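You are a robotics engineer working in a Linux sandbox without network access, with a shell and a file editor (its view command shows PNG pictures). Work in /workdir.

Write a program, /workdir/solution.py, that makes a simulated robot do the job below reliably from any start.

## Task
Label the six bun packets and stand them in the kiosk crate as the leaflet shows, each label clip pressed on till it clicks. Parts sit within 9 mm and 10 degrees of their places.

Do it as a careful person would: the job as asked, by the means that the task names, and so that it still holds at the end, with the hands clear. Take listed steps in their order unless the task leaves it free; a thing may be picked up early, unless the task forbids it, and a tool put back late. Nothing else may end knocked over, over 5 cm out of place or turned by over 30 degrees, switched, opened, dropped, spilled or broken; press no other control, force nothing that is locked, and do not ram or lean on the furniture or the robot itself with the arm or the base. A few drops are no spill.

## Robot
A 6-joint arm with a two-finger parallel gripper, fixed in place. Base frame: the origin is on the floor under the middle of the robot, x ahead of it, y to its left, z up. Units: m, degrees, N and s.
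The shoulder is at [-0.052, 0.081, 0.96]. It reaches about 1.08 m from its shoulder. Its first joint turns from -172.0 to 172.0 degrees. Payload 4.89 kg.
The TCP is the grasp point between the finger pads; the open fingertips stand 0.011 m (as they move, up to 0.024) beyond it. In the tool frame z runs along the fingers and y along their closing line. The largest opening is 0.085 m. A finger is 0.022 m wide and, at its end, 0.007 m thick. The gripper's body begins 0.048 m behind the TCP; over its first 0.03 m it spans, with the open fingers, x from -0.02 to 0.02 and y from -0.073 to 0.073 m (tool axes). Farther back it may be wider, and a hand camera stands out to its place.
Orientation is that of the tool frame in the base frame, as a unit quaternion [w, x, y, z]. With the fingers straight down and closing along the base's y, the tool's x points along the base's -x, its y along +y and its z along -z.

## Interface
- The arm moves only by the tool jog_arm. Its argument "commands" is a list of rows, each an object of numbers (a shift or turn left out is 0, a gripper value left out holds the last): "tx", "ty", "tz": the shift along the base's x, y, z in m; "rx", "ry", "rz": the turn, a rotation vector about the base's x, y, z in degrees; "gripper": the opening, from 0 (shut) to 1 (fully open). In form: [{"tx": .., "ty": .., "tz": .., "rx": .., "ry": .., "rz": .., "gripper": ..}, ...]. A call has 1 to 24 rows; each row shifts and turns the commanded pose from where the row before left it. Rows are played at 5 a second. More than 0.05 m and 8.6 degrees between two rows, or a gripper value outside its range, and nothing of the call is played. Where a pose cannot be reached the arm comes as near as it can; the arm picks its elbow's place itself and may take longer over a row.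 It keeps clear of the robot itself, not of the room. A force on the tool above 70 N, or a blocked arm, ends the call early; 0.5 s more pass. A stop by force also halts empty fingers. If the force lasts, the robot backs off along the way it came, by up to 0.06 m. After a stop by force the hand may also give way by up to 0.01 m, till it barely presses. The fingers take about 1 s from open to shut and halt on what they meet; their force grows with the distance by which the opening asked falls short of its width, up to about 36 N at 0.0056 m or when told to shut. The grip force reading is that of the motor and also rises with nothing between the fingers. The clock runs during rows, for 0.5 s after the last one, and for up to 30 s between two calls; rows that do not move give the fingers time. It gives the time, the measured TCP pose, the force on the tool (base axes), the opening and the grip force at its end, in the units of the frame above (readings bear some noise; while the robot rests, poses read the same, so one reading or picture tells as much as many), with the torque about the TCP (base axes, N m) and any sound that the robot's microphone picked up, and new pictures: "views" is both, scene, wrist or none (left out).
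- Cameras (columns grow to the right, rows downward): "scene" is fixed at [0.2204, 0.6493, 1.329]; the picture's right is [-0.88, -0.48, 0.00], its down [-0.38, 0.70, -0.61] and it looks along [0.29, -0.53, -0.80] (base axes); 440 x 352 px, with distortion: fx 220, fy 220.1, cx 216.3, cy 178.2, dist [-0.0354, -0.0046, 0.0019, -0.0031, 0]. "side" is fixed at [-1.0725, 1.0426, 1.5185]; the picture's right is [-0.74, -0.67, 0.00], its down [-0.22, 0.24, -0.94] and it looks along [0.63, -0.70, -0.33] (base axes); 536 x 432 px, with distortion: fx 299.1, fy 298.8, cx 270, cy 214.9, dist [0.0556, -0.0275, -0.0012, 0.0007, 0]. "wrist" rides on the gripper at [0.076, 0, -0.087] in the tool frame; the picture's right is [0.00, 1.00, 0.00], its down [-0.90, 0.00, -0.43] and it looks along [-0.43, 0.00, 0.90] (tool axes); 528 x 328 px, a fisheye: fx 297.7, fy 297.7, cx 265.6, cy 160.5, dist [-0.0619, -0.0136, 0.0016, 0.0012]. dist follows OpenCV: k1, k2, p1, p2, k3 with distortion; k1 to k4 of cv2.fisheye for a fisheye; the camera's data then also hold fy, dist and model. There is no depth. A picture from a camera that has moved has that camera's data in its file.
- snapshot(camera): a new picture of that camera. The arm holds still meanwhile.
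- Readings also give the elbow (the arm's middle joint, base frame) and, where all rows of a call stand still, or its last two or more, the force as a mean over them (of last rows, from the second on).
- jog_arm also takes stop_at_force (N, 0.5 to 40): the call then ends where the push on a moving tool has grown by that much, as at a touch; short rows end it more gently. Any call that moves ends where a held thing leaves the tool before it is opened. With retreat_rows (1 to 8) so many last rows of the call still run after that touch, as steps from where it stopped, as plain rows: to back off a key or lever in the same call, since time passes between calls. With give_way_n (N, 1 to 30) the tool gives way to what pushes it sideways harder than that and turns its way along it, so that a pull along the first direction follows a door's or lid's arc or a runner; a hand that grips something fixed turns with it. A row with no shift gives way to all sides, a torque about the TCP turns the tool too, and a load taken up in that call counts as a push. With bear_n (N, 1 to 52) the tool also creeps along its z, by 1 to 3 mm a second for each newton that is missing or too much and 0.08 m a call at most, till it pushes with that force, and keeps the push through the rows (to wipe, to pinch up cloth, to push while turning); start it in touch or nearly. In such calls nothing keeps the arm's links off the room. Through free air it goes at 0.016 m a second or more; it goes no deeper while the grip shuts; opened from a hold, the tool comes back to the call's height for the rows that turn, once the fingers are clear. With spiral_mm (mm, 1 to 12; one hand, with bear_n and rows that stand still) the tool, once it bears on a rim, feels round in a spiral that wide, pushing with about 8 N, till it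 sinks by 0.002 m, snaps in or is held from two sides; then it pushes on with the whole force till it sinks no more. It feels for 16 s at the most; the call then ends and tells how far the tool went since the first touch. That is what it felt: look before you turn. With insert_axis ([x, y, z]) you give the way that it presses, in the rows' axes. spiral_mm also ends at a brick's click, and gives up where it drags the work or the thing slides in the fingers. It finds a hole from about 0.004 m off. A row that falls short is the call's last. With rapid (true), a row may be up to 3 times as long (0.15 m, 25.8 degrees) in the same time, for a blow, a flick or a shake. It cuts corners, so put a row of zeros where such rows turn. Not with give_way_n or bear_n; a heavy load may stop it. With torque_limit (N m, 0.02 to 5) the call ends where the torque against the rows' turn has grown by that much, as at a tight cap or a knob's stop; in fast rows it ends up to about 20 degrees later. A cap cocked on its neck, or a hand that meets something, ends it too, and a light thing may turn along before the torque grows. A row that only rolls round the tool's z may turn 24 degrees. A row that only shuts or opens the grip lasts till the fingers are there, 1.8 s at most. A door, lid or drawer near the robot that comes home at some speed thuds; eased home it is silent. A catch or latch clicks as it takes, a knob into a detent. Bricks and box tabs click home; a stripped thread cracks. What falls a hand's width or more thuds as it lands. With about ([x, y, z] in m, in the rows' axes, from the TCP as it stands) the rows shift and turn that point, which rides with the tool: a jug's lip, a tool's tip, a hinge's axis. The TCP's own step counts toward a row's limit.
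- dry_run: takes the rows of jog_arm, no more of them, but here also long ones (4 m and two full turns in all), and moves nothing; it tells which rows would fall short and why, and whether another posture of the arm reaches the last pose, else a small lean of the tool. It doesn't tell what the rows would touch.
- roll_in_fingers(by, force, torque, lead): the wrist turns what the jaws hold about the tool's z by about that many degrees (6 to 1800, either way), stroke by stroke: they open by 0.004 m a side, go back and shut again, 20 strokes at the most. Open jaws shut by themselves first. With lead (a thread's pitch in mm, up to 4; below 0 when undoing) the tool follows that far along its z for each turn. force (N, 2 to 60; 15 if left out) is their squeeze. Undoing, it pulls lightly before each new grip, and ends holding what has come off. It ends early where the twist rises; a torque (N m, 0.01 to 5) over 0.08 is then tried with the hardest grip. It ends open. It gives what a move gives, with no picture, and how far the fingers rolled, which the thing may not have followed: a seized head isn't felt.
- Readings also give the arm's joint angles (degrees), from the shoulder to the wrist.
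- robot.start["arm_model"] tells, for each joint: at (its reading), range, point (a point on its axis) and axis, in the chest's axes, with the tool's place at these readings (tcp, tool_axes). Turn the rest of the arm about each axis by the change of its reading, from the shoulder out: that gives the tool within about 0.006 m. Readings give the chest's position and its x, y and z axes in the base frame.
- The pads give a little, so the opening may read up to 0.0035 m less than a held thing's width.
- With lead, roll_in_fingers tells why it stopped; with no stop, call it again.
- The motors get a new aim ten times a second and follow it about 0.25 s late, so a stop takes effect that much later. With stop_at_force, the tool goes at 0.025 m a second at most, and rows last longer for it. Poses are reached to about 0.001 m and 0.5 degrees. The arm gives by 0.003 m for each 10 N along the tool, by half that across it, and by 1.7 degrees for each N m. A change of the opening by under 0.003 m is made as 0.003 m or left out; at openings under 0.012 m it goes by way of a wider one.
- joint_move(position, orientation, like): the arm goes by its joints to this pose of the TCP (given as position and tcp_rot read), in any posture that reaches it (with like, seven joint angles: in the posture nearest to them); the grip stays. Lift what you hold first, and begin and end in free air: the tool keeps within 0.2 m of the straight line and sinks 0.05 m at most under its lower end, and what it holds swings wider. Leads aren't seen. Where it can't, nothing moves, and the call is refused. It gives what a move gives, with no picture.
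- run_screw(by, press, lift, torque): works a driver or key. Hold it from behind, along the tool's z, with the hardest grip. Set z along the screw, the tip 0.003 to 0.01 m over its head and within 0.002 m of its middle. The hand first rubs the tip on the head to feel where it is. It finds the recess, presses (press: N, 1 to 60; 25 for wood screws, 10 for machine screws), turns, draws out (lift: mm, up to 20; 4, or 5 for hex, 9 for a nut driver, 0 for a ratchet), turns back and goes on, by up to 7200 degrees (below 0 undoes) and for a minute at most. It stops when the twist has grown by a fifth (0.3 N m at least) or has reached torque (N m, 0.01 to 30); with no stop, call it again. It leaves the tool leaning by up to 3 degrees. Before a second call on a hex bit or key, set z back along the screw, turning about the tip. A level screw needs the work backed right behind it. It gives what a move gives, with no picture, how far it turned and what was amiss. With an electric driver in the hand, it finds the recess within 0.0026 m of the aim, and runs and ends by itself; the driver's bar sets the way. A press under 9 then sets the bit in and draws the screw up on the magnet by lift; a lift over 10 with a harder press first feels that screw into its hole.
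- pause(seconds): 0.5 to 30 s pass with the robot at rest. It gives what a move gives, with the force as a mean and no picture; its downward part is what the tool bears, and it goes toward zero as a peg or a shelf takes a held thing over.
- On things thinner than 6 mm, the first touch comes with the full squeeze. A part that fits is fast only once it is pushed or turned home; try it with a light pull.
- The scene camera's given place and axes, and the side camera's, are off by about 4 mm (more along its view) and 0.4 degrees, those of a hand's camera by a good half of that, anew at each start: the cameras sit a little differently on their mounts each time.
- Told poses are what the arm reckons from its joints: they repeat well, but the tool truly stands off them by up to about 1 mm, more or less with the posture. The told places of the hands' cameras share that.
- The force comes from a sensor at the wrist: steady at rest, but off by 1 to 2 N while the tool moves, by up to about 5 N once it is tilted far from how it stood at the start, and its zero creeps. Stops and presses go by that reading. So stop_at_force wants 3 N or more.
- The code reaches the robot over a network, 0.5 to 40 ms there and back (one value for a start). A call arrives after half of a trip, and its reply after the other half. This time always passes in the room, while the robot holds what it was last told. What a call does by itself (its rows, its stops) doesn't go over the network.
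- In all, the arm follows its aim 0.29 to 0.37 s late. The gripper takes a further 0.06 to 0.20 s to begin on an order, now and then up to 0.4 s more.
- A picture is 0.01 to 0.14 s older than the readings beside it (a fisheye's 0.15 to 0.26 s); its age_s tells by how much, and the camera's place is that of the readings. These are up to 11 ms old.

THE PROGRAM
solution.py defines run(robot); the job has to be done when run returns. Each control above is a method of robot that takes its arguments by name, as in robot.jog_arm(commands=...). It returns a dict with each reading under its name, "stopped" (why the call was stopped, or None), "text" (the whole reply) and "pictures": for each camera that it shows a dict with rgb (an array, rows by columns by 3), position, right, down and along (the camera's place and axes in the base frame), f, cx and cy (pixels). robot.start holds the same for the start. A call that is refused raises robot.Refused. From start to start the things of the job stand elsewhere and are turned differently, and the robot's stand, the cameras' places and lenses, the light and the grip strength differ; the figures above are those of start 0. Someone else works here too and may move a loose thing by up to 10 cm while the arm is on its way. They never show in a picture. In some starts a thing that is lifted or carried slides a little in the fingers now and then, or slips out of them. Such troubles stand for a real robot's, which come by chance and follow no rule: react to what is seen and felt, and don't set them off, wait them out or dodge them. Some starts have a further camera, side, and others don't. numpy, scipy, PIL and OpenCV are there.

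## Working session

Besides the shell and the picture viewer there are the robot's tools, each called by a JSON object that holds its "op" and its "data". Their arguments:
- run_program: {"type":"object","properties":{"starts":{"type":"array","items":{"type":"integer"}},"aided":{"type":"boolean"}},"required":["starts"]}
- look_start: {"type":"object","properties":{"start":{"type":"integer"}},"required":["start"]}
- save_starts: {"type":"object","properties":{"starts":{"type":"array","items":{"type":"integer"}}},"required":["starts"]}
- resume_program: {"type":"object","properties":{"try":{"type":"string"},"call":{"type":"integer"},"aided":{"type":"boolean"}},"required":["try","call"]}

Start 0 reads:
time: 0.0
position: [0.2346, 0.4687, 1.1034]
tcp_rot: [0.001, 0.0, 1.0, 0.0]
wrist_force: [0.0, 0.0, 0.0]
torque: [0.0, 0.0, 0.0]
grip_width: 0.0853
grasp_force: 0.1
joint angles: [54.1, -1.1, 0.0, 96.9, 95.9, 90.1, 54.1]
elbow: [0.049, -0.0031, 1.385]
chest position: [0.0001, 0.0, 0.96]
chest axes: [[1.0, 0.0, 0.0], [0.0, 1.0, 0.0], [0.0, 0.0, 1.0]]
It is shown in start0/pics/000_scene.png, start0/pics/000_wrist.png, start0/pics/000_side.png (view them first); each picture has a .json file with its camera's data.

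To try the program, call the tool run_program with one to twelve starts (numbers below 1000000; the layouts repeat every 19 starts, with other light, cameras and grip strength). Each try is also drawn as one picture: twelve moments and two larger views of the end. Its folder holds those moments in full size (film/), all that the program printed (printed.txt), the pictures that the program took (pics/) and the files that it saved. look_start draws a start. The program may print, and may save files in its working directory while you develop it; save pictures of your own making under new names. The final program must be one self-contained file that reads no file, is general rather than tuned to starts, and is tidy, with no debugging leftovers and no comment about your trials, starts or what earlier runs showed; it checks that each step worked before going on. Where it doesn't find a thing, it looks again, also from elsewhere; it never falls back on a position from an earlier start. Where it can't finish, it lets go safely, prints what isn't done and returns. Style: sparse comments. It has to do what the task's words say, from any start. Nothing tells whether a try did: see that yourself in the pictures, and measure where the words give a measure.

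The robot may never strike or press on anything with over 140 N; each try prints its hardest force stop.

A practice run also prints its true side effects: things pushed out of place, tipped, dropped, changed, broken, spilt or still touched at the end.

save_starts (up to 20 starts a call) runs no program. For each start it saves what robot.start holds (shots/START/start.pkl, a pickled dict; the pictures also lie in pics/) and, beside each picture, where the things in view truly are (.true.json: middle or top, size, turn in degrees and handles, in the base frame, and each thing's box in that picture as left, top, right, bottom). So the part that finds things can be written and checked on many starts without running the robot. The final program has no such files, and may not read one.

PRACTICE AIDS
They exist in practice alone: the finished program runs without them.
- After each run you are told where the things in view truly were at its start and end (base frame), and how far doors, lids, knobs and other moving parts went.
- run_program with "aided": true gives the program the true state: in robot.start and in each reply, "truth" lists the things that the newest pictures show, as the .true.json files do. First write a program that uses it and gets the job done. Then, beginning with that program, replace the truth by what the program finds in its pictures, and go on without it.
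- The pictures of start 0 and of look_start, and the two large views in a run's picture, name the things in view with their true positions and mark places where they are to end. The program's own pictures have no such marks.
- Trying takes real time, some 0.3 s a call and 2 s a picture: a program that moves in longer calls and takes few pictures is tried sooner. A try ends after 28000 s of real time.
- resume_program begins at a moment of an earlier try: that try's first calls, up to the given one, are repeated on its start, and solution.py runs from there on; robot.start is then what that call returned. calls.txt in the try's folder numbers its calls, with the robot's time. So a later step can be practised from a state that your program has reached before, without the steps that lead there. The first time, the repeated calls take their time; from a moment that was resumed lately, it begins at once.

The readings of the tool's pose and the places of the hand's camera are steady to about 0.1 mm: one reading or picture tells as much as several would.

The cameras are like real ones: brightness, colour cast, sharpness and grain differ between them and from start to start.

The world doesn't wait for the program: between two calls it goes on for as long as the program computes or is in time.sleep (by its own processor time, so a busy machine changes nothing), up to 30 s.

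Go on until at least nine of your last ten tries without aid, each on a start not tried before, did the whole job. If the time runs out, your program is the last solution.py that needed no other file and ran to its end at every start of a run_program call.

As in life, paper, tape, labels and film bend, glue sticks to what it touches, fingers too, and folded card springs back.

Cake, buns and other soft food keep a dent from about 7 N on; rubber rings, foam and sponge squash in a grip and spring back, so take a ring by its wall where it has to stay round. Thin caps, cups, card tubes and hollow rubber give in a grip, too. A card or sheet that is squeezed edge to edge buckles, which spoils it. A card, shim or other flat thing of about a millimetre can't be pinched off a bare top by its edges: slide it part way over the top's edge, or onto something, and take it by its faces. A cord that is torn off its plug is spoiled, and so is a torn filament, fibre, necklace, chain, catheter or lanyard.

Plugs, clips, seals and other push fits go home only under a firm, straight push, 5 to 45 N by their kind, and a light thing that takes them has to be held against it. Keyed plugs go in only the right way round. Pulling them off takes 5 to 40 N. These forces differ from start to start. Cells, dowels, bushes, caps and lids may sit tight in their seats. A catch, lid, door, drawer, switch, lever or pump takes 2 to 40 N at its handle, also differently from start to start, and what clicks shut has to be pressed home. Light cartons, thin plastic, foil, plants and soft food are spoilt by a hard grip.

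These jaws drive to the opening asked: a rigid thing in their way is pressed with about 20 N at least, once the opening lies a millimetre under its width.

```bash
cd /workdir; ls -laR . | head -50; for f in start0/pics/*.json; do echo $f; cat $f; echo; done; nproc; free -g; python3 -c "import cv2, scipy, numpy; print(cv2.__version__, scipy.__version__, numpy.__version__)"
```

```text
.:
total 16
drwxr-xr-x  4 agent agent 4096 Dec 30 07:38 .
drwxr-xr-x 22 root  root  4096 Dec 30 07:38 ..
drwxr-xr-x  2 agent agent 4096 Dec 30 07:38 pics
drwxr-xr-x  3 agent agent 4096 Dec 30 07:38 start0

./pics:
total 8
drwxr-xr-x 2 agent agent 4096 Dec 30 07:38 .
drwxr-xr-x 4 agent agent 4096 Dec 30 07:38 ..

./start0:
total 12
drwxr-xr-x 3 agent agent 4096 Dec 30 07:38 .
drwxr-xr-x 4 agent agent 4096 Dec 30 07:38 ..
drwxr-xr-x 2 agent agent 4096 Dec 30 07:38 pics

./start0/pics:
total 840
drwxr-xr-x 2 agent agent   4096 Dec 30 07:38 .
drwxr-xr-x 3 agent agent   4096 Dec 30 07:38 ..
-rw-r--r-- 1 agent agent    277 Jan  1  1970 000_scene.json
-rw-r--r-- 1 agent agent 261706 Jan  1  1970 000_scene.png
-rw-r--r-- 1 agent agent    279 Jan  1  1970 000_side.json
-rw-r--r-- 1 agent agent 324247 Jan  1  1970 000_side.png
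-rw-r--r-- 1 agent agent    271 Jan  1  1970 000_wrist.json
-rw-r--r-- 1 agent agent 247069 Jan  1  1970 000_wrist.png
start0/pics/000_scene.json
{"position": [0.2204, 0.6493, 1.329], "right": [-0.8792, -0.4765, 0.0], "down": [-0.379, 0.6993, -0.6061], "along": [0.2888, -0.5328, -0.7954], "f": 220.0, "cx": 216.3, "cy": 178.2, "fy": 220.1, "dist": [-0.0354, -0.0046, 0.0019, -0.0031, 0], "model": "radial", "age_s": 0.129}
start0/pics/000_side.json
{"position": [-1.0725, 1.0426, 1.5185], "right": [-0.7401, -0.6725, 0.0], "down": [-0.2225, 0.2448, -0.9437], "along": [0.6347, -0.6984, -0.3308], "f": 299.1, "cx": 270.0, "cy": 214.9, "fy": 298.8, "dist": [0.0556, -0.0275, -0.0012, 0.0007, 0], "model": "radial", "age_s": 0.065}
start0/pics/000_wrist.json
{"position": [0.159, 0.4684, 1.1894], "right": [-0.0007, 1.0, 0.0017], "down": [0.9014, -0.0001, 0.4331], "along": [0.4331, 0.0019, -0.9014], "f": 297.7, "cx": 265.6, "cy": 160.5, "fy": 297.7, "dist": [-0.0619, -0.0136, 0.0016, 0.0012], "model": "fisheye", "age_s": 0.24}
2
               total        used        free      shared  buff/cache   available
Mem:               3           0           3           0           0           3
Swap:              0           0           0
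4.12.0 1.16.1 2.3.5
```

View /workdir/start0/pics/000_scene.png

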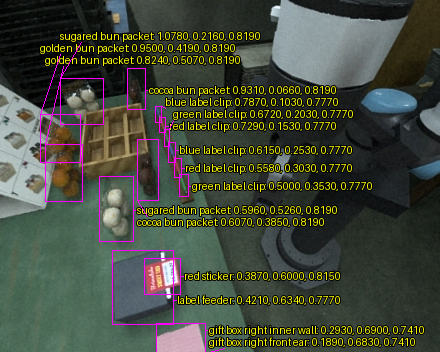

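View /workdir/start0/pics/000_wrist.png

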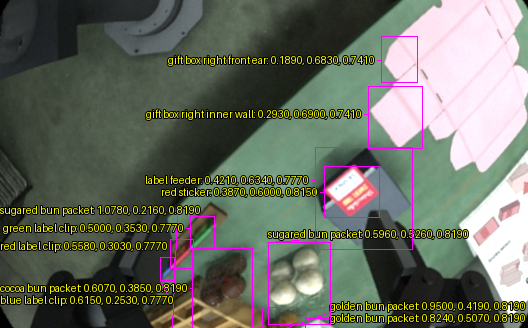

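View /workdir/start0/pics/000_side.png

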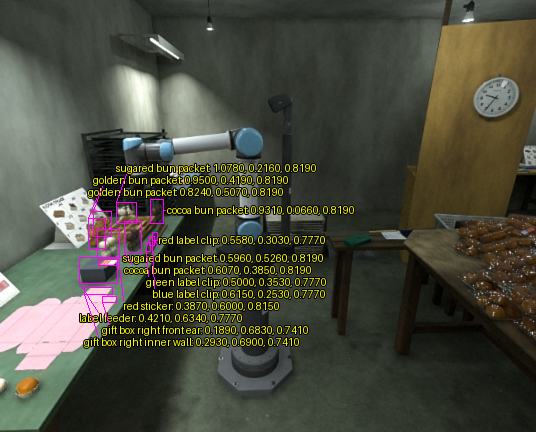

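{"op": "save_starts", "data": {"starts": [0,1,2,3,4,5,6,7,8,9,10,11,12,13,14,15,16,17,18]}}

```text
shots/0: start.pkl, pics/000_scene.true.json, pics/000_wrist.true.json, pics/000_side.true.json
shots/1: start.pkl, pics/000_scene.true.json, pics/000_wrist.true.json, pics/000_side.true.json
shots/2: start.pkl, pics/000_scene.true.json, pics/000_wrist.true.json, pics/000_side.true.json
shots/3: start.pkl, pics/000_scene.true.json, pics/000_wrist.true.json, pics/000_side.true.json
shots/4: start.pkl, pics/000_scene.true.json, pics/000_wrist.true.json, pics/000_side.true.json
shots/5: start.pkl, pics/000_scene.true.json, pics/000_wrist.true.json, pics/000_side.true.json
shots/6: start.pkl, pics/000_scene.true.json, pics/000_wrist.true.json, pics/000_side.true.json
shots/7: start.pkl, pics/000_scene.true.json, pics/000_wrist.true.json, pics/000_side.true.json
shots/8: start.pkl, pics/000_scene.true.json, pics/000_wrist.true.json, pics/000_side.true.json
shots/9: start.pkl, pics/000_scene.true.json, pics/000_wrist.true.json, pics/000_side.true.json
shots/10: start.pkl, pics/000_scene.true.json, pics/000_wrist.true.json, pics/000_side.true.json
shots/11: start.pkl, pics/000_scene.true.json, pics/000_wrist.true.json, pics/000_side.true.json
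shots/12: start.pkl, pics/000_scene.true.json, pics/000_wrist.true.json, pics/000_side.true.json
shots/13: start.pkl, pics/000_scene.true.json, pics/000_wrist.true.json, pics/000_side.true.json
shots/14: start.pkl, pics/000_scene.true.json, pics/000_wrist.true.json, pics/000_side.true.json
shots/15: start.pkl, pics/000_scene.true.json, pics/000_wrist.true.json, pics/000_side.true.json
shots/16: start.pkl, pics/000_scene.true.json, pics/000_wrist.true.json, pics/000_side.true.json
shots/17: start.pkl, pics/000_scene.true.json, pics/000_wrist.true.json, pics/000_side.true.json
shots/18: start.pkl, pics/000_scene.true.json, pics/000_wrist.true.json, pics/000_side.true.json
```

```bash
cd /workdir; ls shots/0 shots/0/pics; cat shots/0/pics/000_scene.true.json; echo; python3 -c "
import pickle
s=pickle.load(open('shots/0/start.pkl','rb'))
for k,v in s.items():
    if k=='pictures':
        for c,p in v.items(): print(c,{a:(b if a!='rgb' else b.shape) for a,b in p.items()})
    else: print(k,v)
"
```

```text
shots/0:
pics
start.pkl

shots/0/pics:
000_scene.json
000_scene.png
000_scene.true.json
000_side.json
000_side.png
000_side.true.json
000_wrist.json
000_wrist.png
000_wrist.true.json
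{"time_s": 0.0, "things": [{"name": "golden bun packet", "centre": [0.824, 0.507, 0.819], "size": [0.114, 0.042, 0.158], "yaw": 133.0, "tilt": 0, "foot_top_z": [0.74, 0.898], "box": [45, 144, 82, 201]}, {"name": "golden bun packet", "centre": [0.95, 0.419, 0.819], "size": [0.114, 0.042, 0.158], "yaw": -61.0, "tilt": 0, "foot_top_z": [0.74, 0.898], "box": [40, 114, 80, 162]}, {"name": "sugared bun packet", "centre": [1.078, 0.216, 0.819], "size": [0.114, 0.042, 0.158], "yaw": -99.0, "tilt": 0, "foot_top_z": [0.74, 0.898], "box": [60, 78, 103, 124]}, {"name": "sugared bun packet", "centre": [0.596, 0.526, 0.819], "size": [0.114, 0.042, 0.158], "yaw": -54.0, "tilt": 0, "foot_top_z": [0.74, 0.898], "box": [99, 176, 133, 241]}, {"name": "cocoa bun packet", "centre": [0.607, 0.385, 0.819], "size": [0.114, 0.042, 0.158], "yaw": 129.0, "tilt": 0, "foot_top_z": [0.74, 0.898], "box": [137, 139, 158, 200]}, {"name": "cocoa bun packet", "centre": [0.931, 0.066, 0.819], "size": [0.114, 0.042, 0.158], "yaw": -51.0, "tilt": 0, "foot_top_z": [0.74, 0.898], "box": [127, 68, 145, 109]}, {"name": "red label clip", "centre": [0.729, 0.153, 0.777], "size": [0.062, 0.01, 0.03], "yaw": -41.0, "tilt": 0, "foot_top_z": [0.762, 0.792], "box": [159, 117, 165, 132]}, {"name": "red label clip", "centre": [0.558, 0.303, 0.777], "size": [0.062, 0.01, 0.03], "yaw": -41.0, "tilt": 0, "foot_top_z": [0.762, 0.792], "box": [174, 158, 181, 177]}, {"name": "green label clip", "centre": [0.5, 0.353, 0.777], "size": [0.062, 0.01, 0.03], "yaw": -41.0, "tilt": 0, "foot_top_z": [0.762, 0.792], "box": [179, 174, 188, 196]}, {"name": "green label clip", "centre": [0.672, 0.203, 0.777], "size": [0.062, 0.01, 0.03], "yaw": -41.0, "tilt": 0, "foot_top_z": [0.762, 0.792], "box": [164, 129, 169, 146]}, {"name": "blue label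 clip", "centre": [0.615, 0.253, 0.777], "size": [0.062, 0.01, 0.03], "yaw": -41.0, "tilt": 0, "foot_top_z": [0.762, 0.792], "box": [168, 142, 175, 162]}, {"name": "blue label clip", "centre": [0.787, 0.103, 0.777], "size": [0.062, 0.01, 0.03], "yaw": -41.0, "tilt": 0, "foot_top_z": [0.762, 0.792], "box": [155, 106, 161, 122]}, {"name": "red sticker", "centre": [0.387, 0.6, 0.815], "size": [0.06, 0.07, 0.0], "yaw": -45.0, "tilt": 0, "foot_top_z": [0.815, 0.816], "box": [144, 258, 180, 294]}, {"name": "label feeder", "centre": [0.421, 0.634, 0.777], "size": [0.12, 0.118, 0.075], "yaw": -45.0, "tilt": 0, "foot_top_z": [0.74, 0.815], "box": [112, 250, 173, 324]}, {"name": "gift box right front ear", "centre": [0.189, 0.683, 0.741], "handles": [[0.204, 0.673, 0.741]], "moves": "turns", "axis": [-0.71, -0.71, 0.0], "pivot": [0.172, 0.697, 0.741], "now": -0.0, "shut_open": [90.0, 0.0], "box": [209, 352, 240, 376]}, {"name": "gift box right inner wall", "centre": [0.293, 0.69, 0.741], "handles": [[0.307, 0.676, 0.741]], "moves": "turns", "axis": [-0.71, -0.71, 0.0], "pivot": [0.273, 0.71, 0.741], "now": 0.0, "shut_open": [90.0, 0.0], "box": [156, 323, 205, 367]}]}
stopped None
text time: 0.0
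position: [0.2346, 0.4687, 1.1034]
tcp_rot: [0.001, 0.0, 1.0, 0.0]
wrist_force: [0.0, 0.0, 0.0]
torque: [0.0, 0.0, 0.0]
grip_width: 0.0853
grasp_force: 0.1
joint angles: [54.1, -1.1, 0.0, 96.9, 95.9, 90.1, 54.1]
elbow: [0.049, -0.0031, 1.385]
chest position: [0.0001, 0.0, 0.96]
chest axes: [[1.0, 0.0, 0.0], [0.0, 1.0, 0.0], [0.0, 0.0, 1.0]]
time 0.0
position [0.2346, 0.4687, 1.1034]
tcp_rot [0.001, 0.0, 1.0, 0.0]
wrist_force [0.0, 0.0, 0.0]
torque [0.0, 0.0, 0.0]
grip_width 0.0853
grasp_force 0.1
joint angles [54.1, -1.1, 0.0, 96.9, 95.9, 90.1, 54.1]
elbow [0.049, -0.0031, 1.385]
chest position [0.0001, 0.0, 0.96]
chest axes [[1.0, 0.0, 0.0], [0.0, 1.0, 0.0], [0.0, 0.0, 1.0]]
scene {'position': array([0.2204, 0.6493, 1.329 ]), 'right': array([-0.8792, -0.4765,  0.    ]), 'down': array([-0.379 ,  0.6993, -0.6061]), 'along': array([ 0.2888, -0.5328, -0.7954]), 'f': 220.0, 'cx': 216.3, 'cy': 178.2, 'fy': 220.1, 'dist': array([-0.0354, -0.0046,  0.0019, -0.0031,  0.    ]), 'model': 'radial', 'age_s': 0.129, 'rgb': (352, 440, 3)}
wrist {'position': array([0.159 , 0.4684, 1.1894]), 'right': array([-7.0e-04,  1.0e+00,  1.7e-03]), 'down': array([ 9.014e-01, -1.000e-04,  4.331e-01]), 'along': array([ 0.4331,  0.0019, -0.9014]), 'f': 297.7, 'cx': 265.6, 'cy': 160.5, 'fy': 297.7, 'dist': array([-0.0619, -0.0136,  0.0016,  0.0012]), 'model': 'fisheye', 'age_s': 0.24, 'rgb': (328, 528, 3)}
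side {'position': array([-1.0725,  1.0426,  1.5185]), 'right': array([-0.7401, -0.6725,  0.    ]), 'down': array([-0.2225,  0.2448, -0.9437]), 'along': array([ 0.6347, -0.6984, -0.3308]), 'f': 299.1, 'cx': 270.0, 'cy': 214.9, 'fy': 298.8, 'dist': array([ 0.0556, -0.0275, -0.0012,  0.0007,  0.    ]), 'model': 'radial', 'age_s': 0.065, 'rgb': (432, 536, 3)}
arm_model {'at': [54.08, -1.13, 0.0, 96.94, 95.87, 90.07, 54.05], 'range': [[-170.0, 170.0], [-95.0, 112.0], [0.0, 0.0], [2.0, 164.0], [-66.0, 273.0], [-170.0, 170.0], [-175.0, 175.0]], 'point': [[0.06, 0.0, 0.0], [-0.0518, 0.081, 0.0], [-0.0518, 0.081, 0.0], [0.0494, -0.0027, 0.4249], [0.2782, 0.3131, 0.3853], [0.1754, 0.3877, 0.3853], [0.2342, 0.4687, 0.2854]], 'axis': [[0.0, 0.0, 1.0], [-0.8098, 0.5867, 0.0], [0.0, 0.0, 0.0], [-0.8098, 0.5867, 0.0], [0.8098, -0.5867, 0.0], [-0.5867, -0.8098, -0.0011], [0.0016, 0.0002, -1.0]], 'slides': [False, False, False, False, False, False, False], 'tcp': [0.2345, 0.4687, 0.1433], 'tool_axes': [[-1.0, -0.0004, -0.0016], [-0.0004, 1.0, 0.0002], [0.0016, 0.0002, -1.0]]}
```

```bash
cd /workdir; mkdir -p v; python3 -c "
import cv2,numpy as np
ims=[cv2.imread(f'shots/{i}/pics/000_scene.png') for i in range(19)]
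print([i.shape for i in ims])
for k in range(2):
    sub=[cv2.resize(i,(440,352)) for i in ims[k*12:k*12+12]]
    while len(sub)<12: sub.append(np.zeros_like(sub[0]))
    cv2.imwrite(f'v/scenes{k}.png',np.vstack([np.hstack(sub[r*4:r*4+4]) for r in range(3)]))
cv2.imwrite('v/s0.png',cv2.resize(ims[0],None,fx=3,fy=3,interpolation=cv2.INTER_CUBIC))
"
```

```text
[(352, 440, 3), (352, 440, 3), (352, 440, 3), (352, 440, 3), (352, 440, 3), (352, 440, 3), (352, 440, 3), (352, 440, 3), (352, 440, 3), (352, 440, 3), (352, 440, 3), (352, 440, 3), (352, 440, 3), (352, 440, 3), (352, 440, 3), (352, 440, 3), (352, 440, 3), (352, 440, 3), (352, 440, 3)]
```

View /workdir/v/scenes0.png

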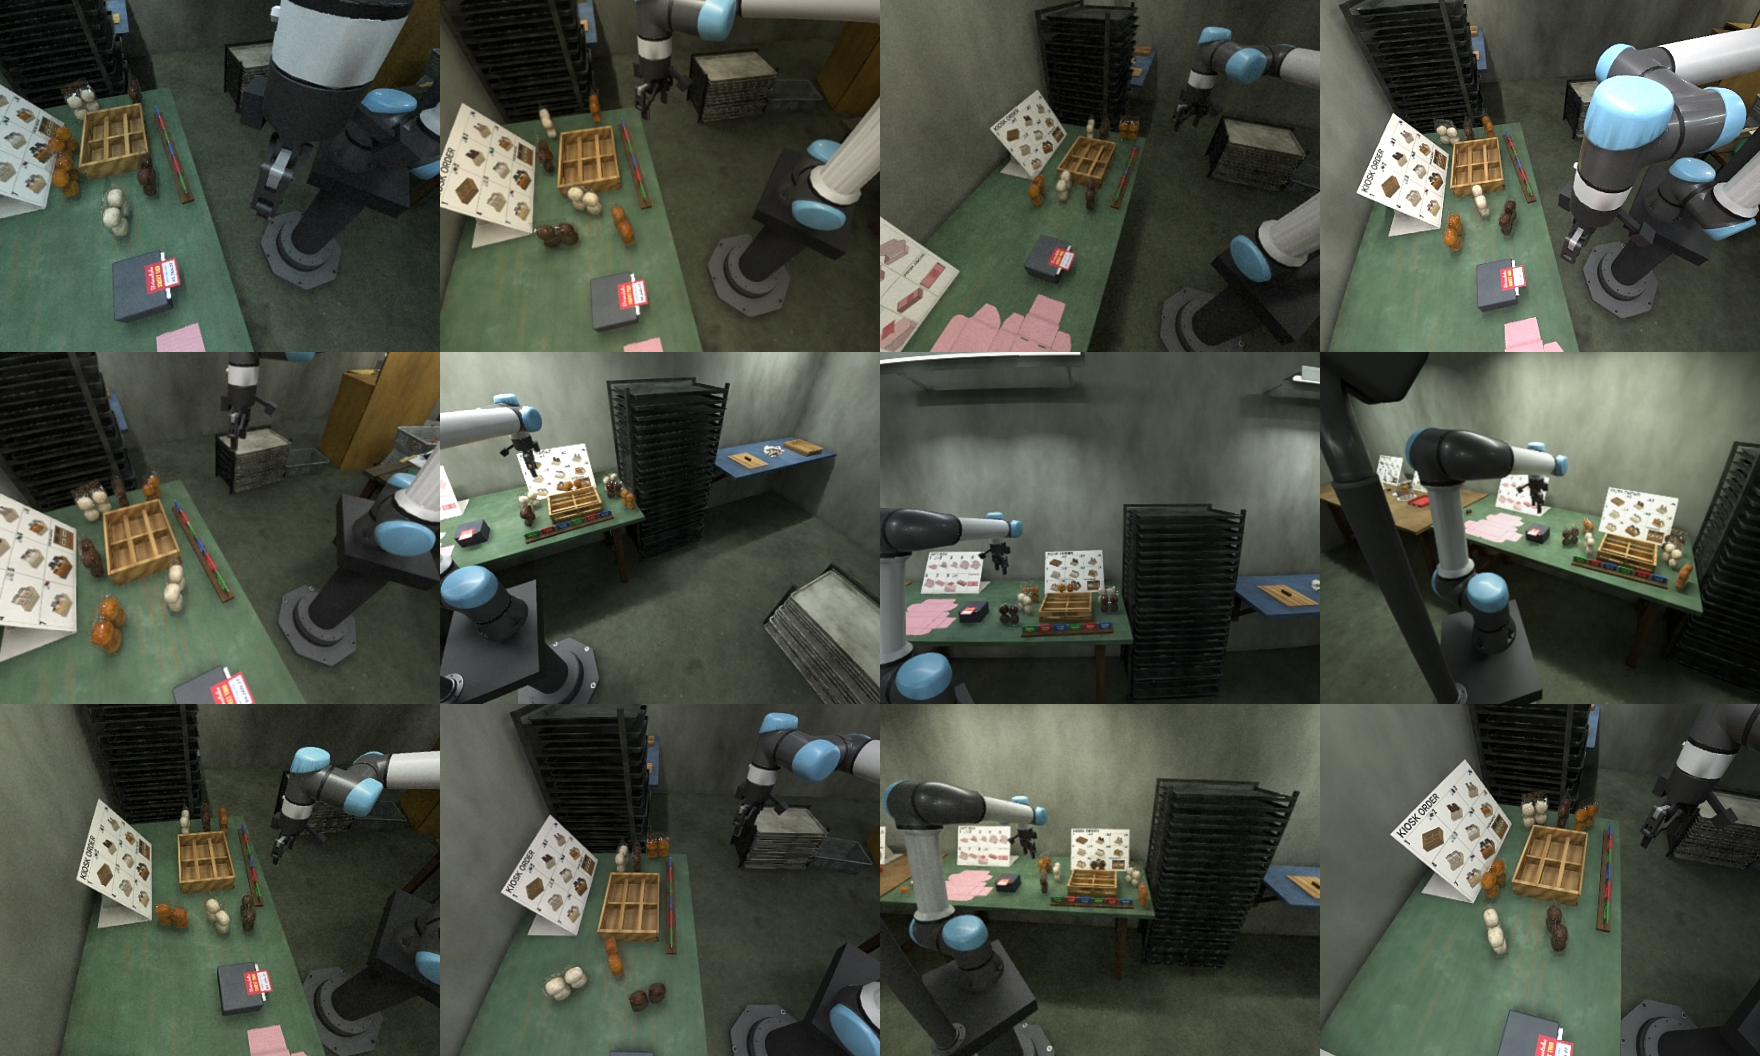

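View /workdir/v/s0.png

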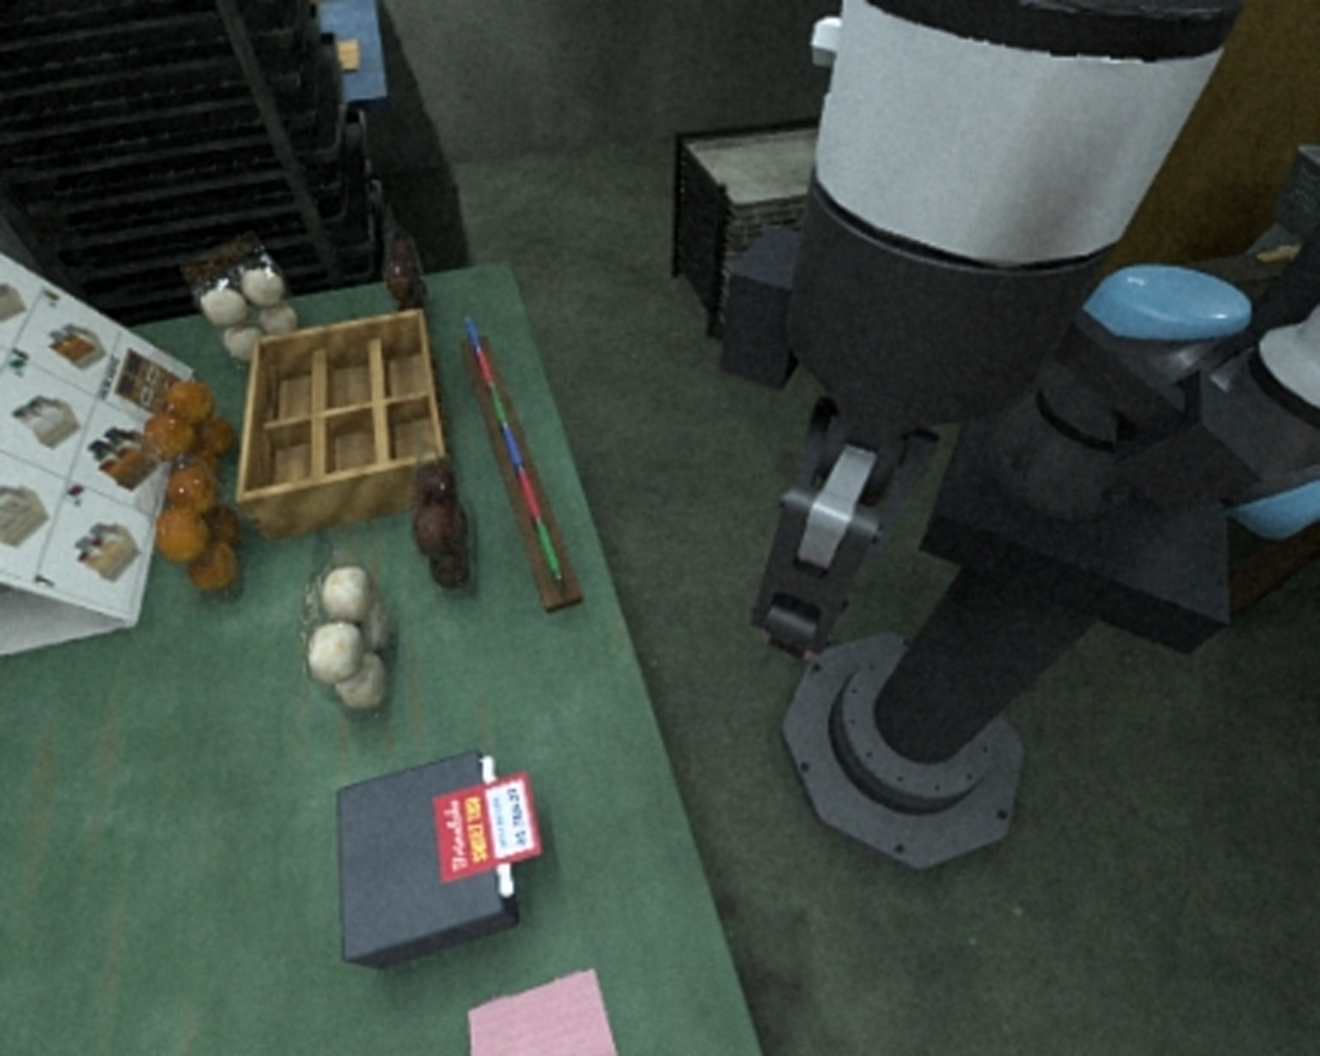

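```bash
cd /workdir; python3 -c "
import json,pickle,numpy as np
for i in range(19):
    s=pickle.load(open(f'shots/{i}/start.pkl','rb'))
    print('=====',i,s['position'],s['tcp_rot'],s['joint angles'],s['chest position'], [c for c in s['pictures']], np.round(s['pictures']['scene']['position'],2))
    d={}
    for c in ['scene','wrist','side']:
        for t in json.load(open(f'shots/{i}/pics/000_{c}.true.json'))['things']:
            d[(t['name'],tuple(t['centre']))]=t
    for k,t in sorted(d.items()):
        if 'bun packet' in k[0] or 'clip' in k[0] or 'crate' in k[0] or 'leaf' in k[0]:
            print('  ',k[0][:7],t['centre'],t.get('yaw'),end=';')
    print()
    print(set(k[0] for k in d if not( 'bun packet' in k[0] or 'clip' in k[0] or 'gift' in k[0])))
"
```

```text
===== 0 [0.2346, 0.4687, 1.1034] [0.001, 0.0, 1.0, 0.0] [54.1, -1.1, 0.0, 96.9, 95.9, 90.1, 54.1] [0.0001, 0.0, 0.96] ['scene', 'wrist', 'side'] [0.22 0.65 1.33]
   blue la [0.615, 0.253, 0.777] -41.0;   blue la [0.787, 0.103, 0.777] -41.0;   cocoa b [0.607, 0.385, 0.819] 129.0;   cocoa b [0.931, 0.066, 0.819] -51.0;   golden  [0.824, 0.507, 0.819] 133.0;   golden  [0.95, 0.419, 0.819] -61.0;   green l [0.5, 0.353, 0.777] -41.0;   green l [0.672, 0.203, 0.777] -41.0;   red lab [0.558, 0.303, 0.777] -41.0;   red lab [0.729, 0.153, 0.777] -41.0;   sugared [0.596, 0.526, 0.819] -54.0;   sugared [1.078, 0.216, 0.819] -99.0;
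{'red sticker', 'label feeder'}
===== 1 [0.5299, 0.1824, 1.0825] [0.0, 0.0, 1.0, 0.0] [5.8, -0.2, 0.0, 99.0, 98.8, 90.0, 5.8] [0.0001, -0.0001, 0.96] ['scene', 'wrist', 'side'] [0.22 0.65 1.49]
   blue la [0.64, 0.17, 0.777] -41.0;   blue la [0.811, 0.019, 0.777] -41.0;   cocoa b [0.644, 0.553, 0.819] 42.0;   cocoa b [0.937, 0.348, 0.819] -39.0;   golden  [0.499, 0.418, 0.819] -28.0;   golden  [0.981, 0.013, 0.819] -46.0;   green l [0.526, 0.271, 0.777] -41.0;   green l [0.697, 0.12, 0.777] -41.0;   red lab [0.583, 0.22, 0.777] -41.0;   red lab [0.754, 0.07, 0.777] -41.0;   sugared [0.662, 0.416, 0.819] 14.0;   sugared [1.082, 0.209, 0.819] 150.0;   wooden  [0.799, 0.255, 0.776] -45.0;
{'wooden kiosk crate', 'label rail'}
===== 2 [0.5063, 0.0564, 1.0875] [0.001, 0.0, 1.0, -0.001] [-10.1, -8.1, 0.0, 105.6, 97.7, 90.0, -10.2] [-0.0002, 0.0001, 0.96] ['scene', 'wrist', 'side'] [0.05 0.65 1.49]
   blue la [0.666, 0.17, 0.777] -47.0;   blue la [0.823, 0.005, 0.777] -47.0;   cocoa b [0.603, 0.391, 0.819] -30.0;   cocoa b [0.991, 0.115, 0.819] -50.0;   golden  [0.728, 0.583, 0.819] 145.0;   golden  [0.948, -0.022, 0.819] -128.0;   green l [0.562, 0.281, 0.777] -47.0;   green l [0.718, 0.115, 0.777] -47.0;   red lab [0.614, 0.226, 0.777] -47.0;   red lab [0.771, 0.06, 0.777] -47.0;   sugared [0.702, 0.472, 0.819] 142.0;   sugared [1.058, 0.169, 0.819] -32.0;
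{'label rail'}
===== 3 [0.2531, 0.4447, 1.0974] [0.0, 0.0, 1.0, 0.0] [50.5, -3.2, 0.0, 99.8, 96.6, 90.0, 50.5] [-0.0001, 0.0, 0.96] ['scene', 'wrist', 'side'] [0.22 0.65 1.49]
   blue la [0.676, 0.112, 0.777] -38.0;   cocoa b [0.534, 0.368, 0.819] 111.0;   cocoa b [1.02, 0.085, 0.819] -44.0;   golden  [0.653, 0.521, 0.819] 127.0;   golden  [0.967, -0.005, 0.819] -32.0;   green l [0.556, 0.206, 0.777] -38.0;   green l [0.736, 0.066, 0.777] -38.0;   red lab [0.616, 0.159, 0.777] -38.0;   sugared [0.671, 0.369, 0.819] -31.0;   sugared [1.093, 0.161, 0.819] 21.0;
{'red sticker', 'label feeder'}
===== 4 [0.5695, 0.0363, 1.0597] [0.0, 0.0, 1.0, 0.0] [-11.2, 1.3, 0.0, 100.9, 102.2, 90.0, -11.2] [0.0001, -0.0001, 0.96] ['scene', 'wrist', 'side'] [0.4  0.65 1.33]
   blue la [0.615, 0.252, 0.777] -42.0;   blue la [0.785, 0.101, 0.777] -42.0;   cocoa b [0.909, 0.434, 0.819] 142.0;   cocoa b [1.042, 0.13, 0.819] -41.0;   golden  [0.714, 0.576, 0.819] -64.0;   golden  [0.926, 0.066, 0.819] -78.0;   green l [0.501, 0.354, 0.777] -42.0;   green l [0.672, 0.202, 0.777] -42.0;   red lab [0.558, 0.303, 0.777] -42.0;   red lab [0.728, 0.151, 0.777] -42.0;   sugared [0.612, 0.428, 0.819] -70.0;   sugared [1.089, 0.229, 0.819] -112.0;
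{'label rail'}
===== 5 [0.2631, 0.5114, 1.0791] [0.0, 0.0, 1.0, 0.0] [54.3, 6.3, 0.0, 92.7, 99.0, 90.0, 54.3] [-0.0, -0.0, 0.9602] ['scene', 'wrist', 'side'] [ 0.4  -0.5   1.49]
   blue la [0.297, 0.461, 0.777] 2.0;   blue la [0.525, 0.469, 0.777] 2.0;   cocoa b [0.128, 0.61, 0.819] -102.0;   cocoa b [0.64, 0.659, 0.819] -25.0;   golden  [0.406, 0.802, 0.819] -177.0;   golden  [0.684, 0.521, 0.819] 110.0;   green l [0.145, 0.456, 0.777] 2.0;   green l [0.373, 0.464, 0.777] 2.0;   red lab [0.221, 0.459, 0.777] 2.0;   red lab [0.449, 0.466, 0.777] 2.0;   sugared [0.137, 0.753, 0.819] 41.0;   sugared [0.646, 0.766, 0.819] -156.0;   wooden  [0.385, 0.645, 0.776] 0.0;
{'wooden kiosk crate', 'label rail'}
===== 6 [0.4531, 0.4316, 1.0593] [0.0, 0.0, 1.0, 0.0] [34.4, 11.3, 0.0, 89.7, 101.1, 90.0, 34.5] [0.0001, -0.0, 0.96] ['scene', 'wrist', 'side'] [ 0.05 -0.65  1.49]
   blue la [0.616, 0.16, 0.777] -42.0;   blue la [0.784, 0.006, 0.777] -42.0;   cocoa b [0.47, 0.429, 0.819] 128.0;   cocoa b [0.934, 0.104, 0.819] -48.0;   golden  [0.664, 0.546, 0.819] 151.0;   golden  [0.851, 0.411, 0.819] 133.0;   green l [0.504, 0.262, 0.777] -42.0;   green l [0.672, 0.109, 0.777] -42.0;   red lab [0.56, 0.211, 0.777] -42.0;   red lab [0.728, 0.057, 0.777] -42.0;   sugared [0.586, 0.473, 0.819] -82.0;   sugared [0.993, 0.179, 0.819] -56.0;
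{'red sticker', 'label feeder'}
===== 7 [0.3531, 0.4454, 1.0473] [0.0, -0.001, 1.0, 0.0] [42.1, 4.8, 0.0, 99.1, 103.9, 90.0, 42.0] [-0.0001, -0.0, 0.9602] ['scene', 'wrist', 'side'] [ 0.05 -0.5   1.49]
   blue la [0.67, 0.212, 0.777] -41.0;   blue la [0.842, 0.062, 0.777] -41.0;   cocoa b [0.586, 0.504, 0.819] -173.0;   cocoa b [1.116, 0.247, 0.819] 125.0;   golden  [0.735, 0.56, 0.819] 89.0;   golden  [0.946, 0.021, 0.819] 25.0;   green l [0.556, 0.312, 0.777] -41.0;   green l [0.728, 0.162, 0.777] -41.0;   red lab [0.613, 0.262, 0.777] -41.0;   red lab [0.785, 0.112, 0.777] -41.0;   sugared [0.655, 0.404, 0.819] 72.0;   sugared [1.021, 0.166, 0.819] -100.0;
{'red sticker', 'label feeder'}
===== 8 [0.5505, 0.1084, 0.9977] [0.0, 0.0, 1.0, -0.001] [-3.0, 2.7, 0.0, 109.0, 111.7, 90.1, -2.9] [0.0, -0.0, 0.9601] ['scene', 'wrist', 'side'] [0.4  0.65 1.49]
   blue la [0.697, 0.008, 0.777] -49.0;   blue la [0.848, -0.163, 0.777] -49.0;   cocoa b [0.572, 0.24, 0.819] -49.0;   cocoa b [1.031, -0.097, 0.819] -45.0;   golden  [0.769, 0.409, 0.819] 24.0;   golden  [0.956, -0.14, 0.819] -48.0;   green l [0.597, 0.122, 0.777] -49.0;   green l [0.748, -0.049, 0.777] -49.0;   red lab [0.647, 0.065, 0.777] -49.0;   red lab [0.798, -0.106, 0.777] -49.0;   sugared [0.647, 0.313, 0.819] -17.0;   sugared [1.091, -0.012, 0.819] -52.0;   wooden  [0.87, 0.113, 0.776] -45.0;
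{'red sticker', 'wooden kiosk crate', 'label feeder', 'label rail'}
===== 9 [0.6269, -0.1123, 1.0917] [0.0, 0.0, 1.0, 0.0] [-24.7, 9.8, 0.0, 86.8, 96.6, 90.0, -24.6] [0.0002, -0.0002, 0.96] ['scene', 'wrist', 'side'] [0.4  0.5  1.49]
   blue la [0.728, 0.106, 0.777] -46.0;   blue la [0.887, -0.057, 0.777] -46.0;   cocoa b [0.533, 0.408, 0.819] 69.0;   cocoa b [1.008, 0.046, 0.819] -43.0;   golden  [0.699, 0.408, 0.819] 157.0;   golden  [0.994, -0.077, 0.819] -127.0;   green l [0.622, 0.215, 0.777] -46.0;   green l [0.781, 0.052, 0.777] -46.0;   red lab [0.675, 0.161, 0.777] -46.0;   red lab [0.834, -0.003, 0.777] -46.0;   sugared [0.731, 0.56, 0.819] -99.0;   sugared [1.054, 0.096, 0.819] 126.0;
{'label rail'}
===== 10 [0.4783, 0.4112, 1.0086] [0.0, 0.0, 1.0, 0.0] [31.3, 13.4, 0.0, 94.8, 108.2, 90.0, 31.3] [-0.0, -0.0, 0.9601] ['scene', 'wrist', 'side'] [ 0.05 -0.65  1.49]
   blue la [0.642, 0.14, 0.777] -44.0;   blue la [0.806, -0.019, 0.777] -44.0;   cocoa b [0.546, 0.419, 0.819] -123.0;   cocoa b [0.925, 0.357, 0.819] -31.0;   golden  [0.667, 0.627, 0.819] -167.0;   golden  [0.901, -0.057, 0.819] 52.0;   green l [0.533, 0.246, 0.777] -44.0;   green l [0.697, 0.087, 0.777] -44.0;   red lab [0.587, 0.193, 0.777] -44.0;   red lab [0.751, 0.034, 0.777] -44.0;   sugared [0.68, 0.488, 0.819] 51.0;   sugared [1.018, 0.117, 0.819] 83.0;   wooden  [0.799, 0.255, 0.776] -45.0;
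{'red sticker', 'label feeder', 'wooden kiosk crate'}
===== 11 [0.5541, 0.0835, 1.0277] [0.0, 0.0, 1.0, 0.0] [-6.0, 1.1, 0.0, 106.0, 107.1, 90.0, -6.0] [0.0001, -0.0001, 0.9598] ['scene', 'wrist', 'side'] [0.4  0.5  1.33]
   blue la [0.649, 0.058, 0.777] -46.0;   blue la [0.809, -0.105, 0.777] -46.0;   cocoa b [0.574, 0.331, 0.819] -19.0;   cocoa b [0.986, 0.002, 0.819] -50.0;   golden  [0.819, 0.4, 0.819] 126.0;   golden  [0.91, -0.054, 0.819] 95.0;   green l [0.543, 0.167, 0.777] -46.0;   green l [0.703, 0.004, 0.777] -46.0;   red lab [0.596, 0.112, 0.777] -46.0;   red lab [0.756, -0.05, 0.777] -46.0;   sugared [0.655, 0.476, 0.819] -11.0;   sugared [1.048, 0.108, 0.819] -103.0;   wooden  [0.799, 0.184, 0.776] -45.0;
{'wooden kiosk crate', 'label rail'}
===== 12 [0.5601, 0.0226, 1.0393] [0.0, 0.0, 1.0, 0.0] [-12.9, 0.6, 0.0, 104.8, 105.3, 90.0, -12.9] [0.0001, 0.0, 0.96] ['scene', 'wrist', 'side'] [ 0.05 -0.65  1.33]
   blue la [0.711, -0.011, 0.777] -45.0;   blue la [0.873, -0.171, 0.777] -45.0;   cocoa b [0.619, 0.189, 0.819] 143.0;   cocoa b [1.022, -0.095, 0.819] -21.0;   golden  [0.781, 0.395, 0.819] -54.0;   golden  [1.122, 0.015, 0.819] 139.0;   green l [0.603, 0.096, 0.777] -45.0;   green l [0.765, -0.064, 0.777] -45.0;   red lab [0.657, 0.043, 0.777] -45.0;   red lab [0.819, -0.118, 0.777] -45.0;   sugared [0.577, 0.326, 0.819] 73.0;   sugared [1.064, 0.155, 0.819] 146.0;   wooden  [0.87, 0.113, 0.776] -45.0;
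{'wooden kiosk crate', 'label rail'}
===== 13 [0.4815, 0.3, 1.007] [0.0, 0.0, 1.0, 0.0] [20.4, 4.3, 0.0, 105.9, 110.1, 90.0, 20.4] [0.0001, 0.0002, 0.9599] ['scene', 'wrist', 'side'] [0.4  0.65 1.33]
   blue la [0.713, 0.0, 0.777] -46.0;   blue la [0.871, -0.165, 0.777] -46.0;   cocoa b [0.626, 0.216, 0.819] -83.0;   cocoa b [1.047, -0.061, 0.819] -52.0;   golden  [0.788, 0.355, 0.819] 162.0;   golden  [0.96, -0.108, 0.819] -7.0;   green l [0.608, 0.11, 0.777] -46.0;   green l [0.766, -0.055, 0.777] -46.0;   red lab [0.661, 0.055, 0.777] -46.0;   red lab [0.819, -0.11, 0.777] -46.0;   sugared [0.698, 0.317, 0.819] -54.0;   sugared [1.113, 0.027, 0.819] -175.0;
{'red sticker', 'label feeder'}
===== 14 [0.3633, 0.3571, 1.002] [0.0, 0.0, 1.0, 0.0] [33.0, -2.3, 0.0, 113.3, 111.0, 90.0, 33.0] [0.0001, 0.0, 0.9603] ['scene', 'wrist', 'side'] [ 0.05 -0.5   1.33]
   blue la [0.588, 0.106, 0.777] -43.0;   blue la [0.756, -0.049, 0.777] -43.0;   cocoa b [0.555, 0.377, 0.819] -124.0;   cocoa b [0.892, 0.09, 0.819] -47.0;   golden  [0.691, 0.596, 0.819] 111.0;   golden  [0.856, -0.004, 0.819] -81.0;   green l [0.476, 0.208, 0.777] -43.0;   green l [0.644, 0.054, 0.777] -43.0;   red lab [0.532, 0.157, 0.777] -43.0;   red lab [0.7, 0.003, 0.777] -43.0;   sugared [0.511, 0.498, 0.819] -48.0;   sugared [0.962, 0.175, 0.819] -18.0;   wooden  [0.728, 0.255, 0.776] -45.0;
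{'red sticker', 'label feeder', 'wooden kiosk crate'}
===== 15 [0.4946, -0.1538, 1.0721] [0.0, -0.001, 1.0, -0.001] [-36.4, -6.1, 0.0, 106.1, 100.1, 90.0, -36.5] [0.0001, 0.0001, 0.96] ['scene', 'wrist', 'side'] [0.22 0.65 1.49]
   blue la [0.562, 0.134, 0.777] -45.0;   blue la [0.723, -0.027, 0.777] -45.0;   cocoa b [0.603, 0.303, 0.819] -11.0;   cocoa b [0.981, 0.021, 0.819] -57.0;   golden  [0.542, 0.433, 0.819] -64.0;   golden  [0.865, -0.111, 0.819] 104.0;   green l [0.455, 0.242, 0.777] -45.0;   green l [0.616, 0.08, 0.777] -45.0;   red lab [0.509, 0.188, 0.777] -45.0;   red lab [0.67, 0.027, 0.777] -45.0;   sugared [0.887, 0.338, 0.819] -32.0;   sugared [1.026, 0.135, 0.819] 48.0;
{'label rail'}
===== 16 [0.5061, 0.3989, 1.0958] [0.001, 0.001, 1.0, 0.001] [28.9, 12.6, 0.0, 82.9, 95.6, 90.0, 28.9] [0.0, -0.0001, 0.96] ['scene', 'wrist', 'side'] [0.05 0.5  1.33]
   blue la [0.718, 0.136, 0.777] -50.0;   blue la [0.865, -0.038, 0.777] -50.0;   cocoa b [0.606, 0.423, 0.819] -54.0;   cocoa b [1.073, 0.285, 0.819] -42.0;   golden  [0.646, 0.618, 0.819] 20.0;   golden  [0.97, 0.093, 0.819] 170.0;   green l [0.62, 0.252, 0.777] -50.0;   green l [0.767, 0.078, 0.777] -50.0;   red lab [0.669, 0.194, 0.777] -50.0;   red lab [0.816, 0.02, 0.777] -50.0;   sugared [0.682, 0.449, 0.819] -51.0;   sugared [1.1, 0.166, 0.819] -136.0;
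{'red sticker', 'label feeder'}
===== 17 [0.537, 0.297, 1.0955] [0.001, 0.0, 1.0, 0.0] [18.1, 7.6, 0.0, 88.9, 96.5, 90.0, 18.1] [0.0001, -0.0, 0.9601] ['scene', 'wrist', 'side'] [ 0.05 -0.5   1.49]
   blue la [0.687, 0.14, 0.777] -45.0;   blue la [0.848, -0.021, 0.777] -45.0;   cocoa b [0.586, 0.521, 0.819] 5.0;   cocoa b [1.097, 0.101, 0.819] 152.0;   golden  [0.754, 0.475, 0.819] 101.0;   golden  [0.983, 0.004, 0.819] 154.0;   green l [0.579, 0.247, 0.777] -45.0;   green l [0.74, 0.086, 0.777] -45.0;   red lab [0.633, 0.193, 0.777] -45.0;   red lab [0.794, 0.032, 0.777] -45.0;   sugared [0.717, 0.592, 0.819] 32.0;   sugared [1.008, 0.35, 0.819] 115.0;
{'red sticker', 'label feeder', 'label rail'}
===== 18 [0.4021, 0.3675, 1.0406] [0.0, -0.001, 1.0, 0.0] [31.6, 0.7, 0.0, 104.4, 105.1, 90.0, 31.5] [0.0001, -0.0001, 0.9601] ['scene', 'wrist', 'side'] [0.4  0.65 1.33]
   blue la [0.643, 0.074, 0.777] -46.0;   blue la [0.8, -0.091, 0.777] -46.0;   cocoa b [0.445, 0.363, 0.819] 17.0;   cocoa b [1.009, 0.092, 0.819] -52.0;   golden  [0.684, 0.47, 0.819] 82.0;   golden  [0.847, -0.007, 0.819] -47.0;   green l [0.537, 0.184, 0.777] -46.0;   green l [0.695, 0.019, 0.777] -46.0;   red lab [0.59, 0.129, 0.777] -46.0;   red lab [0.748, -0.036, 0.777] -46.0;   sugared [0.555, 0.401, 0.819] -43.0;   sugared [1.089, 0.186, 0.819] -172.0;
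{'red sticker', 'label feeder'}
```

View /workdir/v/scenes1.png

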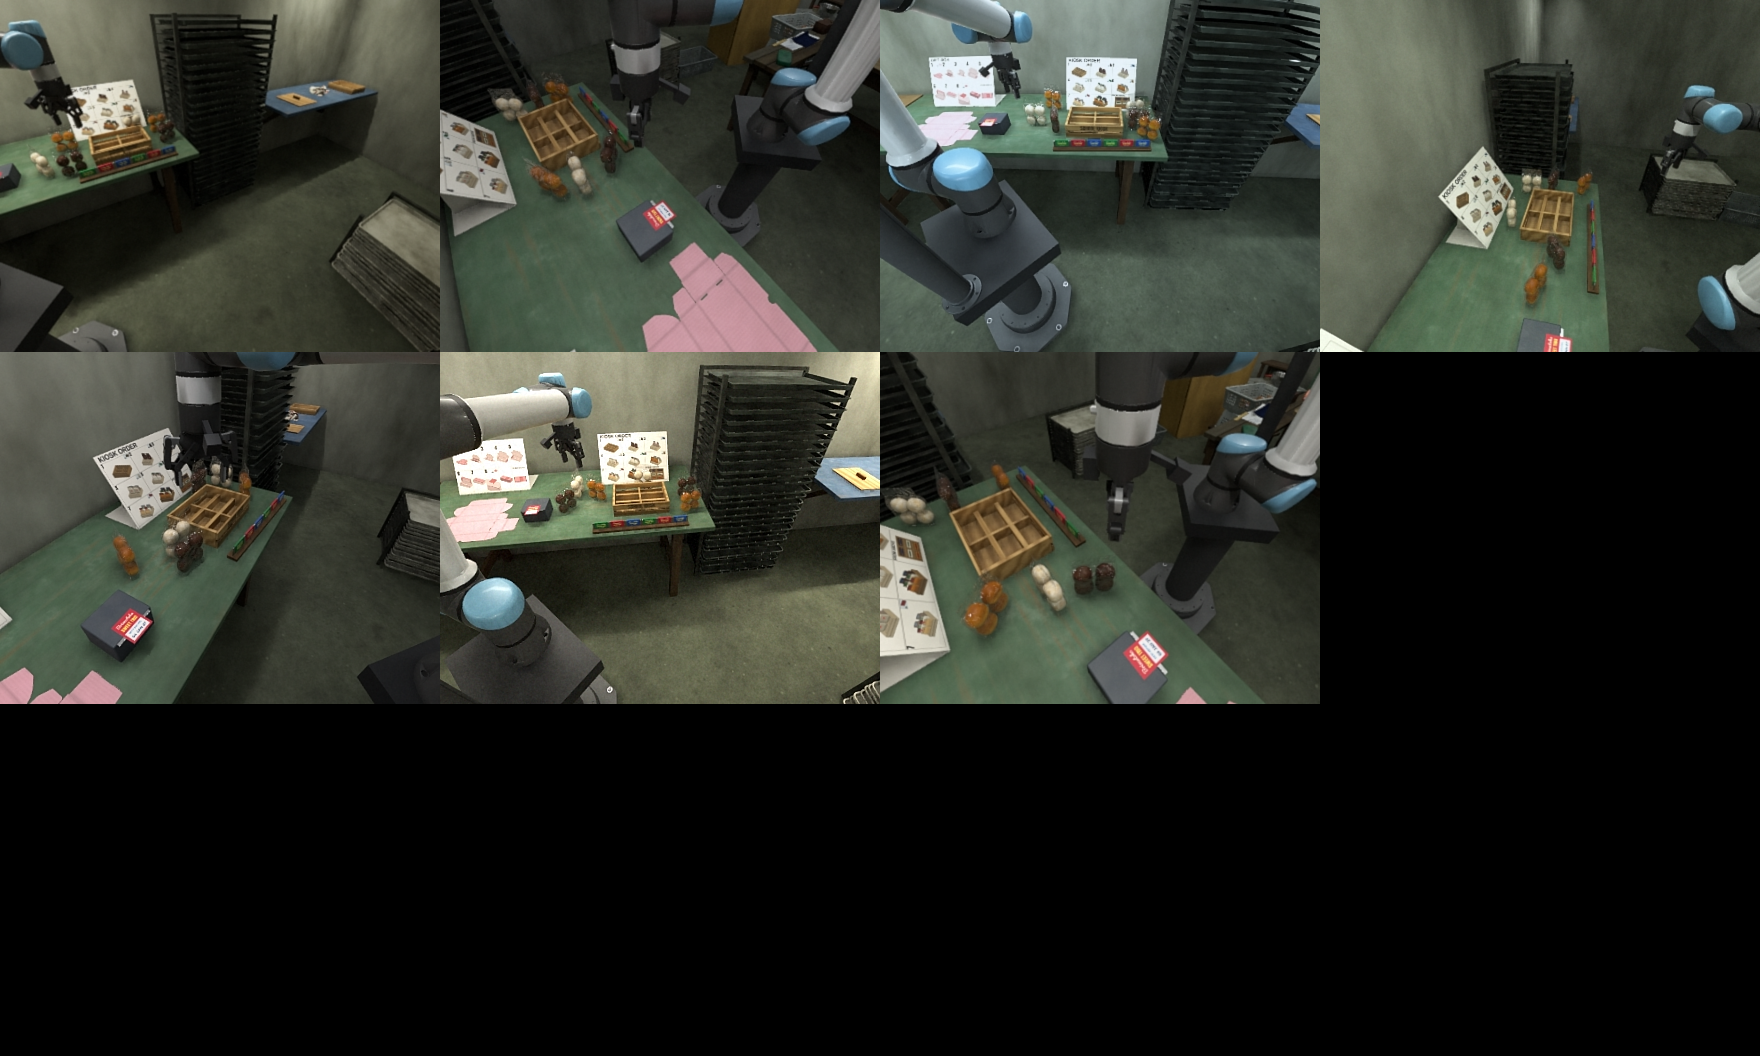

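{"op": "look_start", "data": {"start": 5}}

```text
time: 0.0
position: [0.2631, 0.5114, 1.0791]
tcp_rot: [0.0, 0.0, 1.0, 0.0]
wrist_force: [0.0, 0.0, 0.0]
torque: [0.0, 0.0, 0.0]
grip_width: 0.0851
grasp_force: 0.1
joint angles: [54.3, 6.3, 0.0, 92.7, 99.0, 90.0, 54.3]
elbow: [0.081, 0.042, 1.3821]
chest position: [-0.0, -0.0, 0.9602]
chest axes: [[1.0, 0.0, 0.0], [0.0, 1.0, 0.0], [0.0, 0.0, 1.0]]
pictures: runs/002_start5/pics/000_scene.png, runs/002_start5/pics/000_wrist.png, runs/002_start5/pics/000_side.png
```

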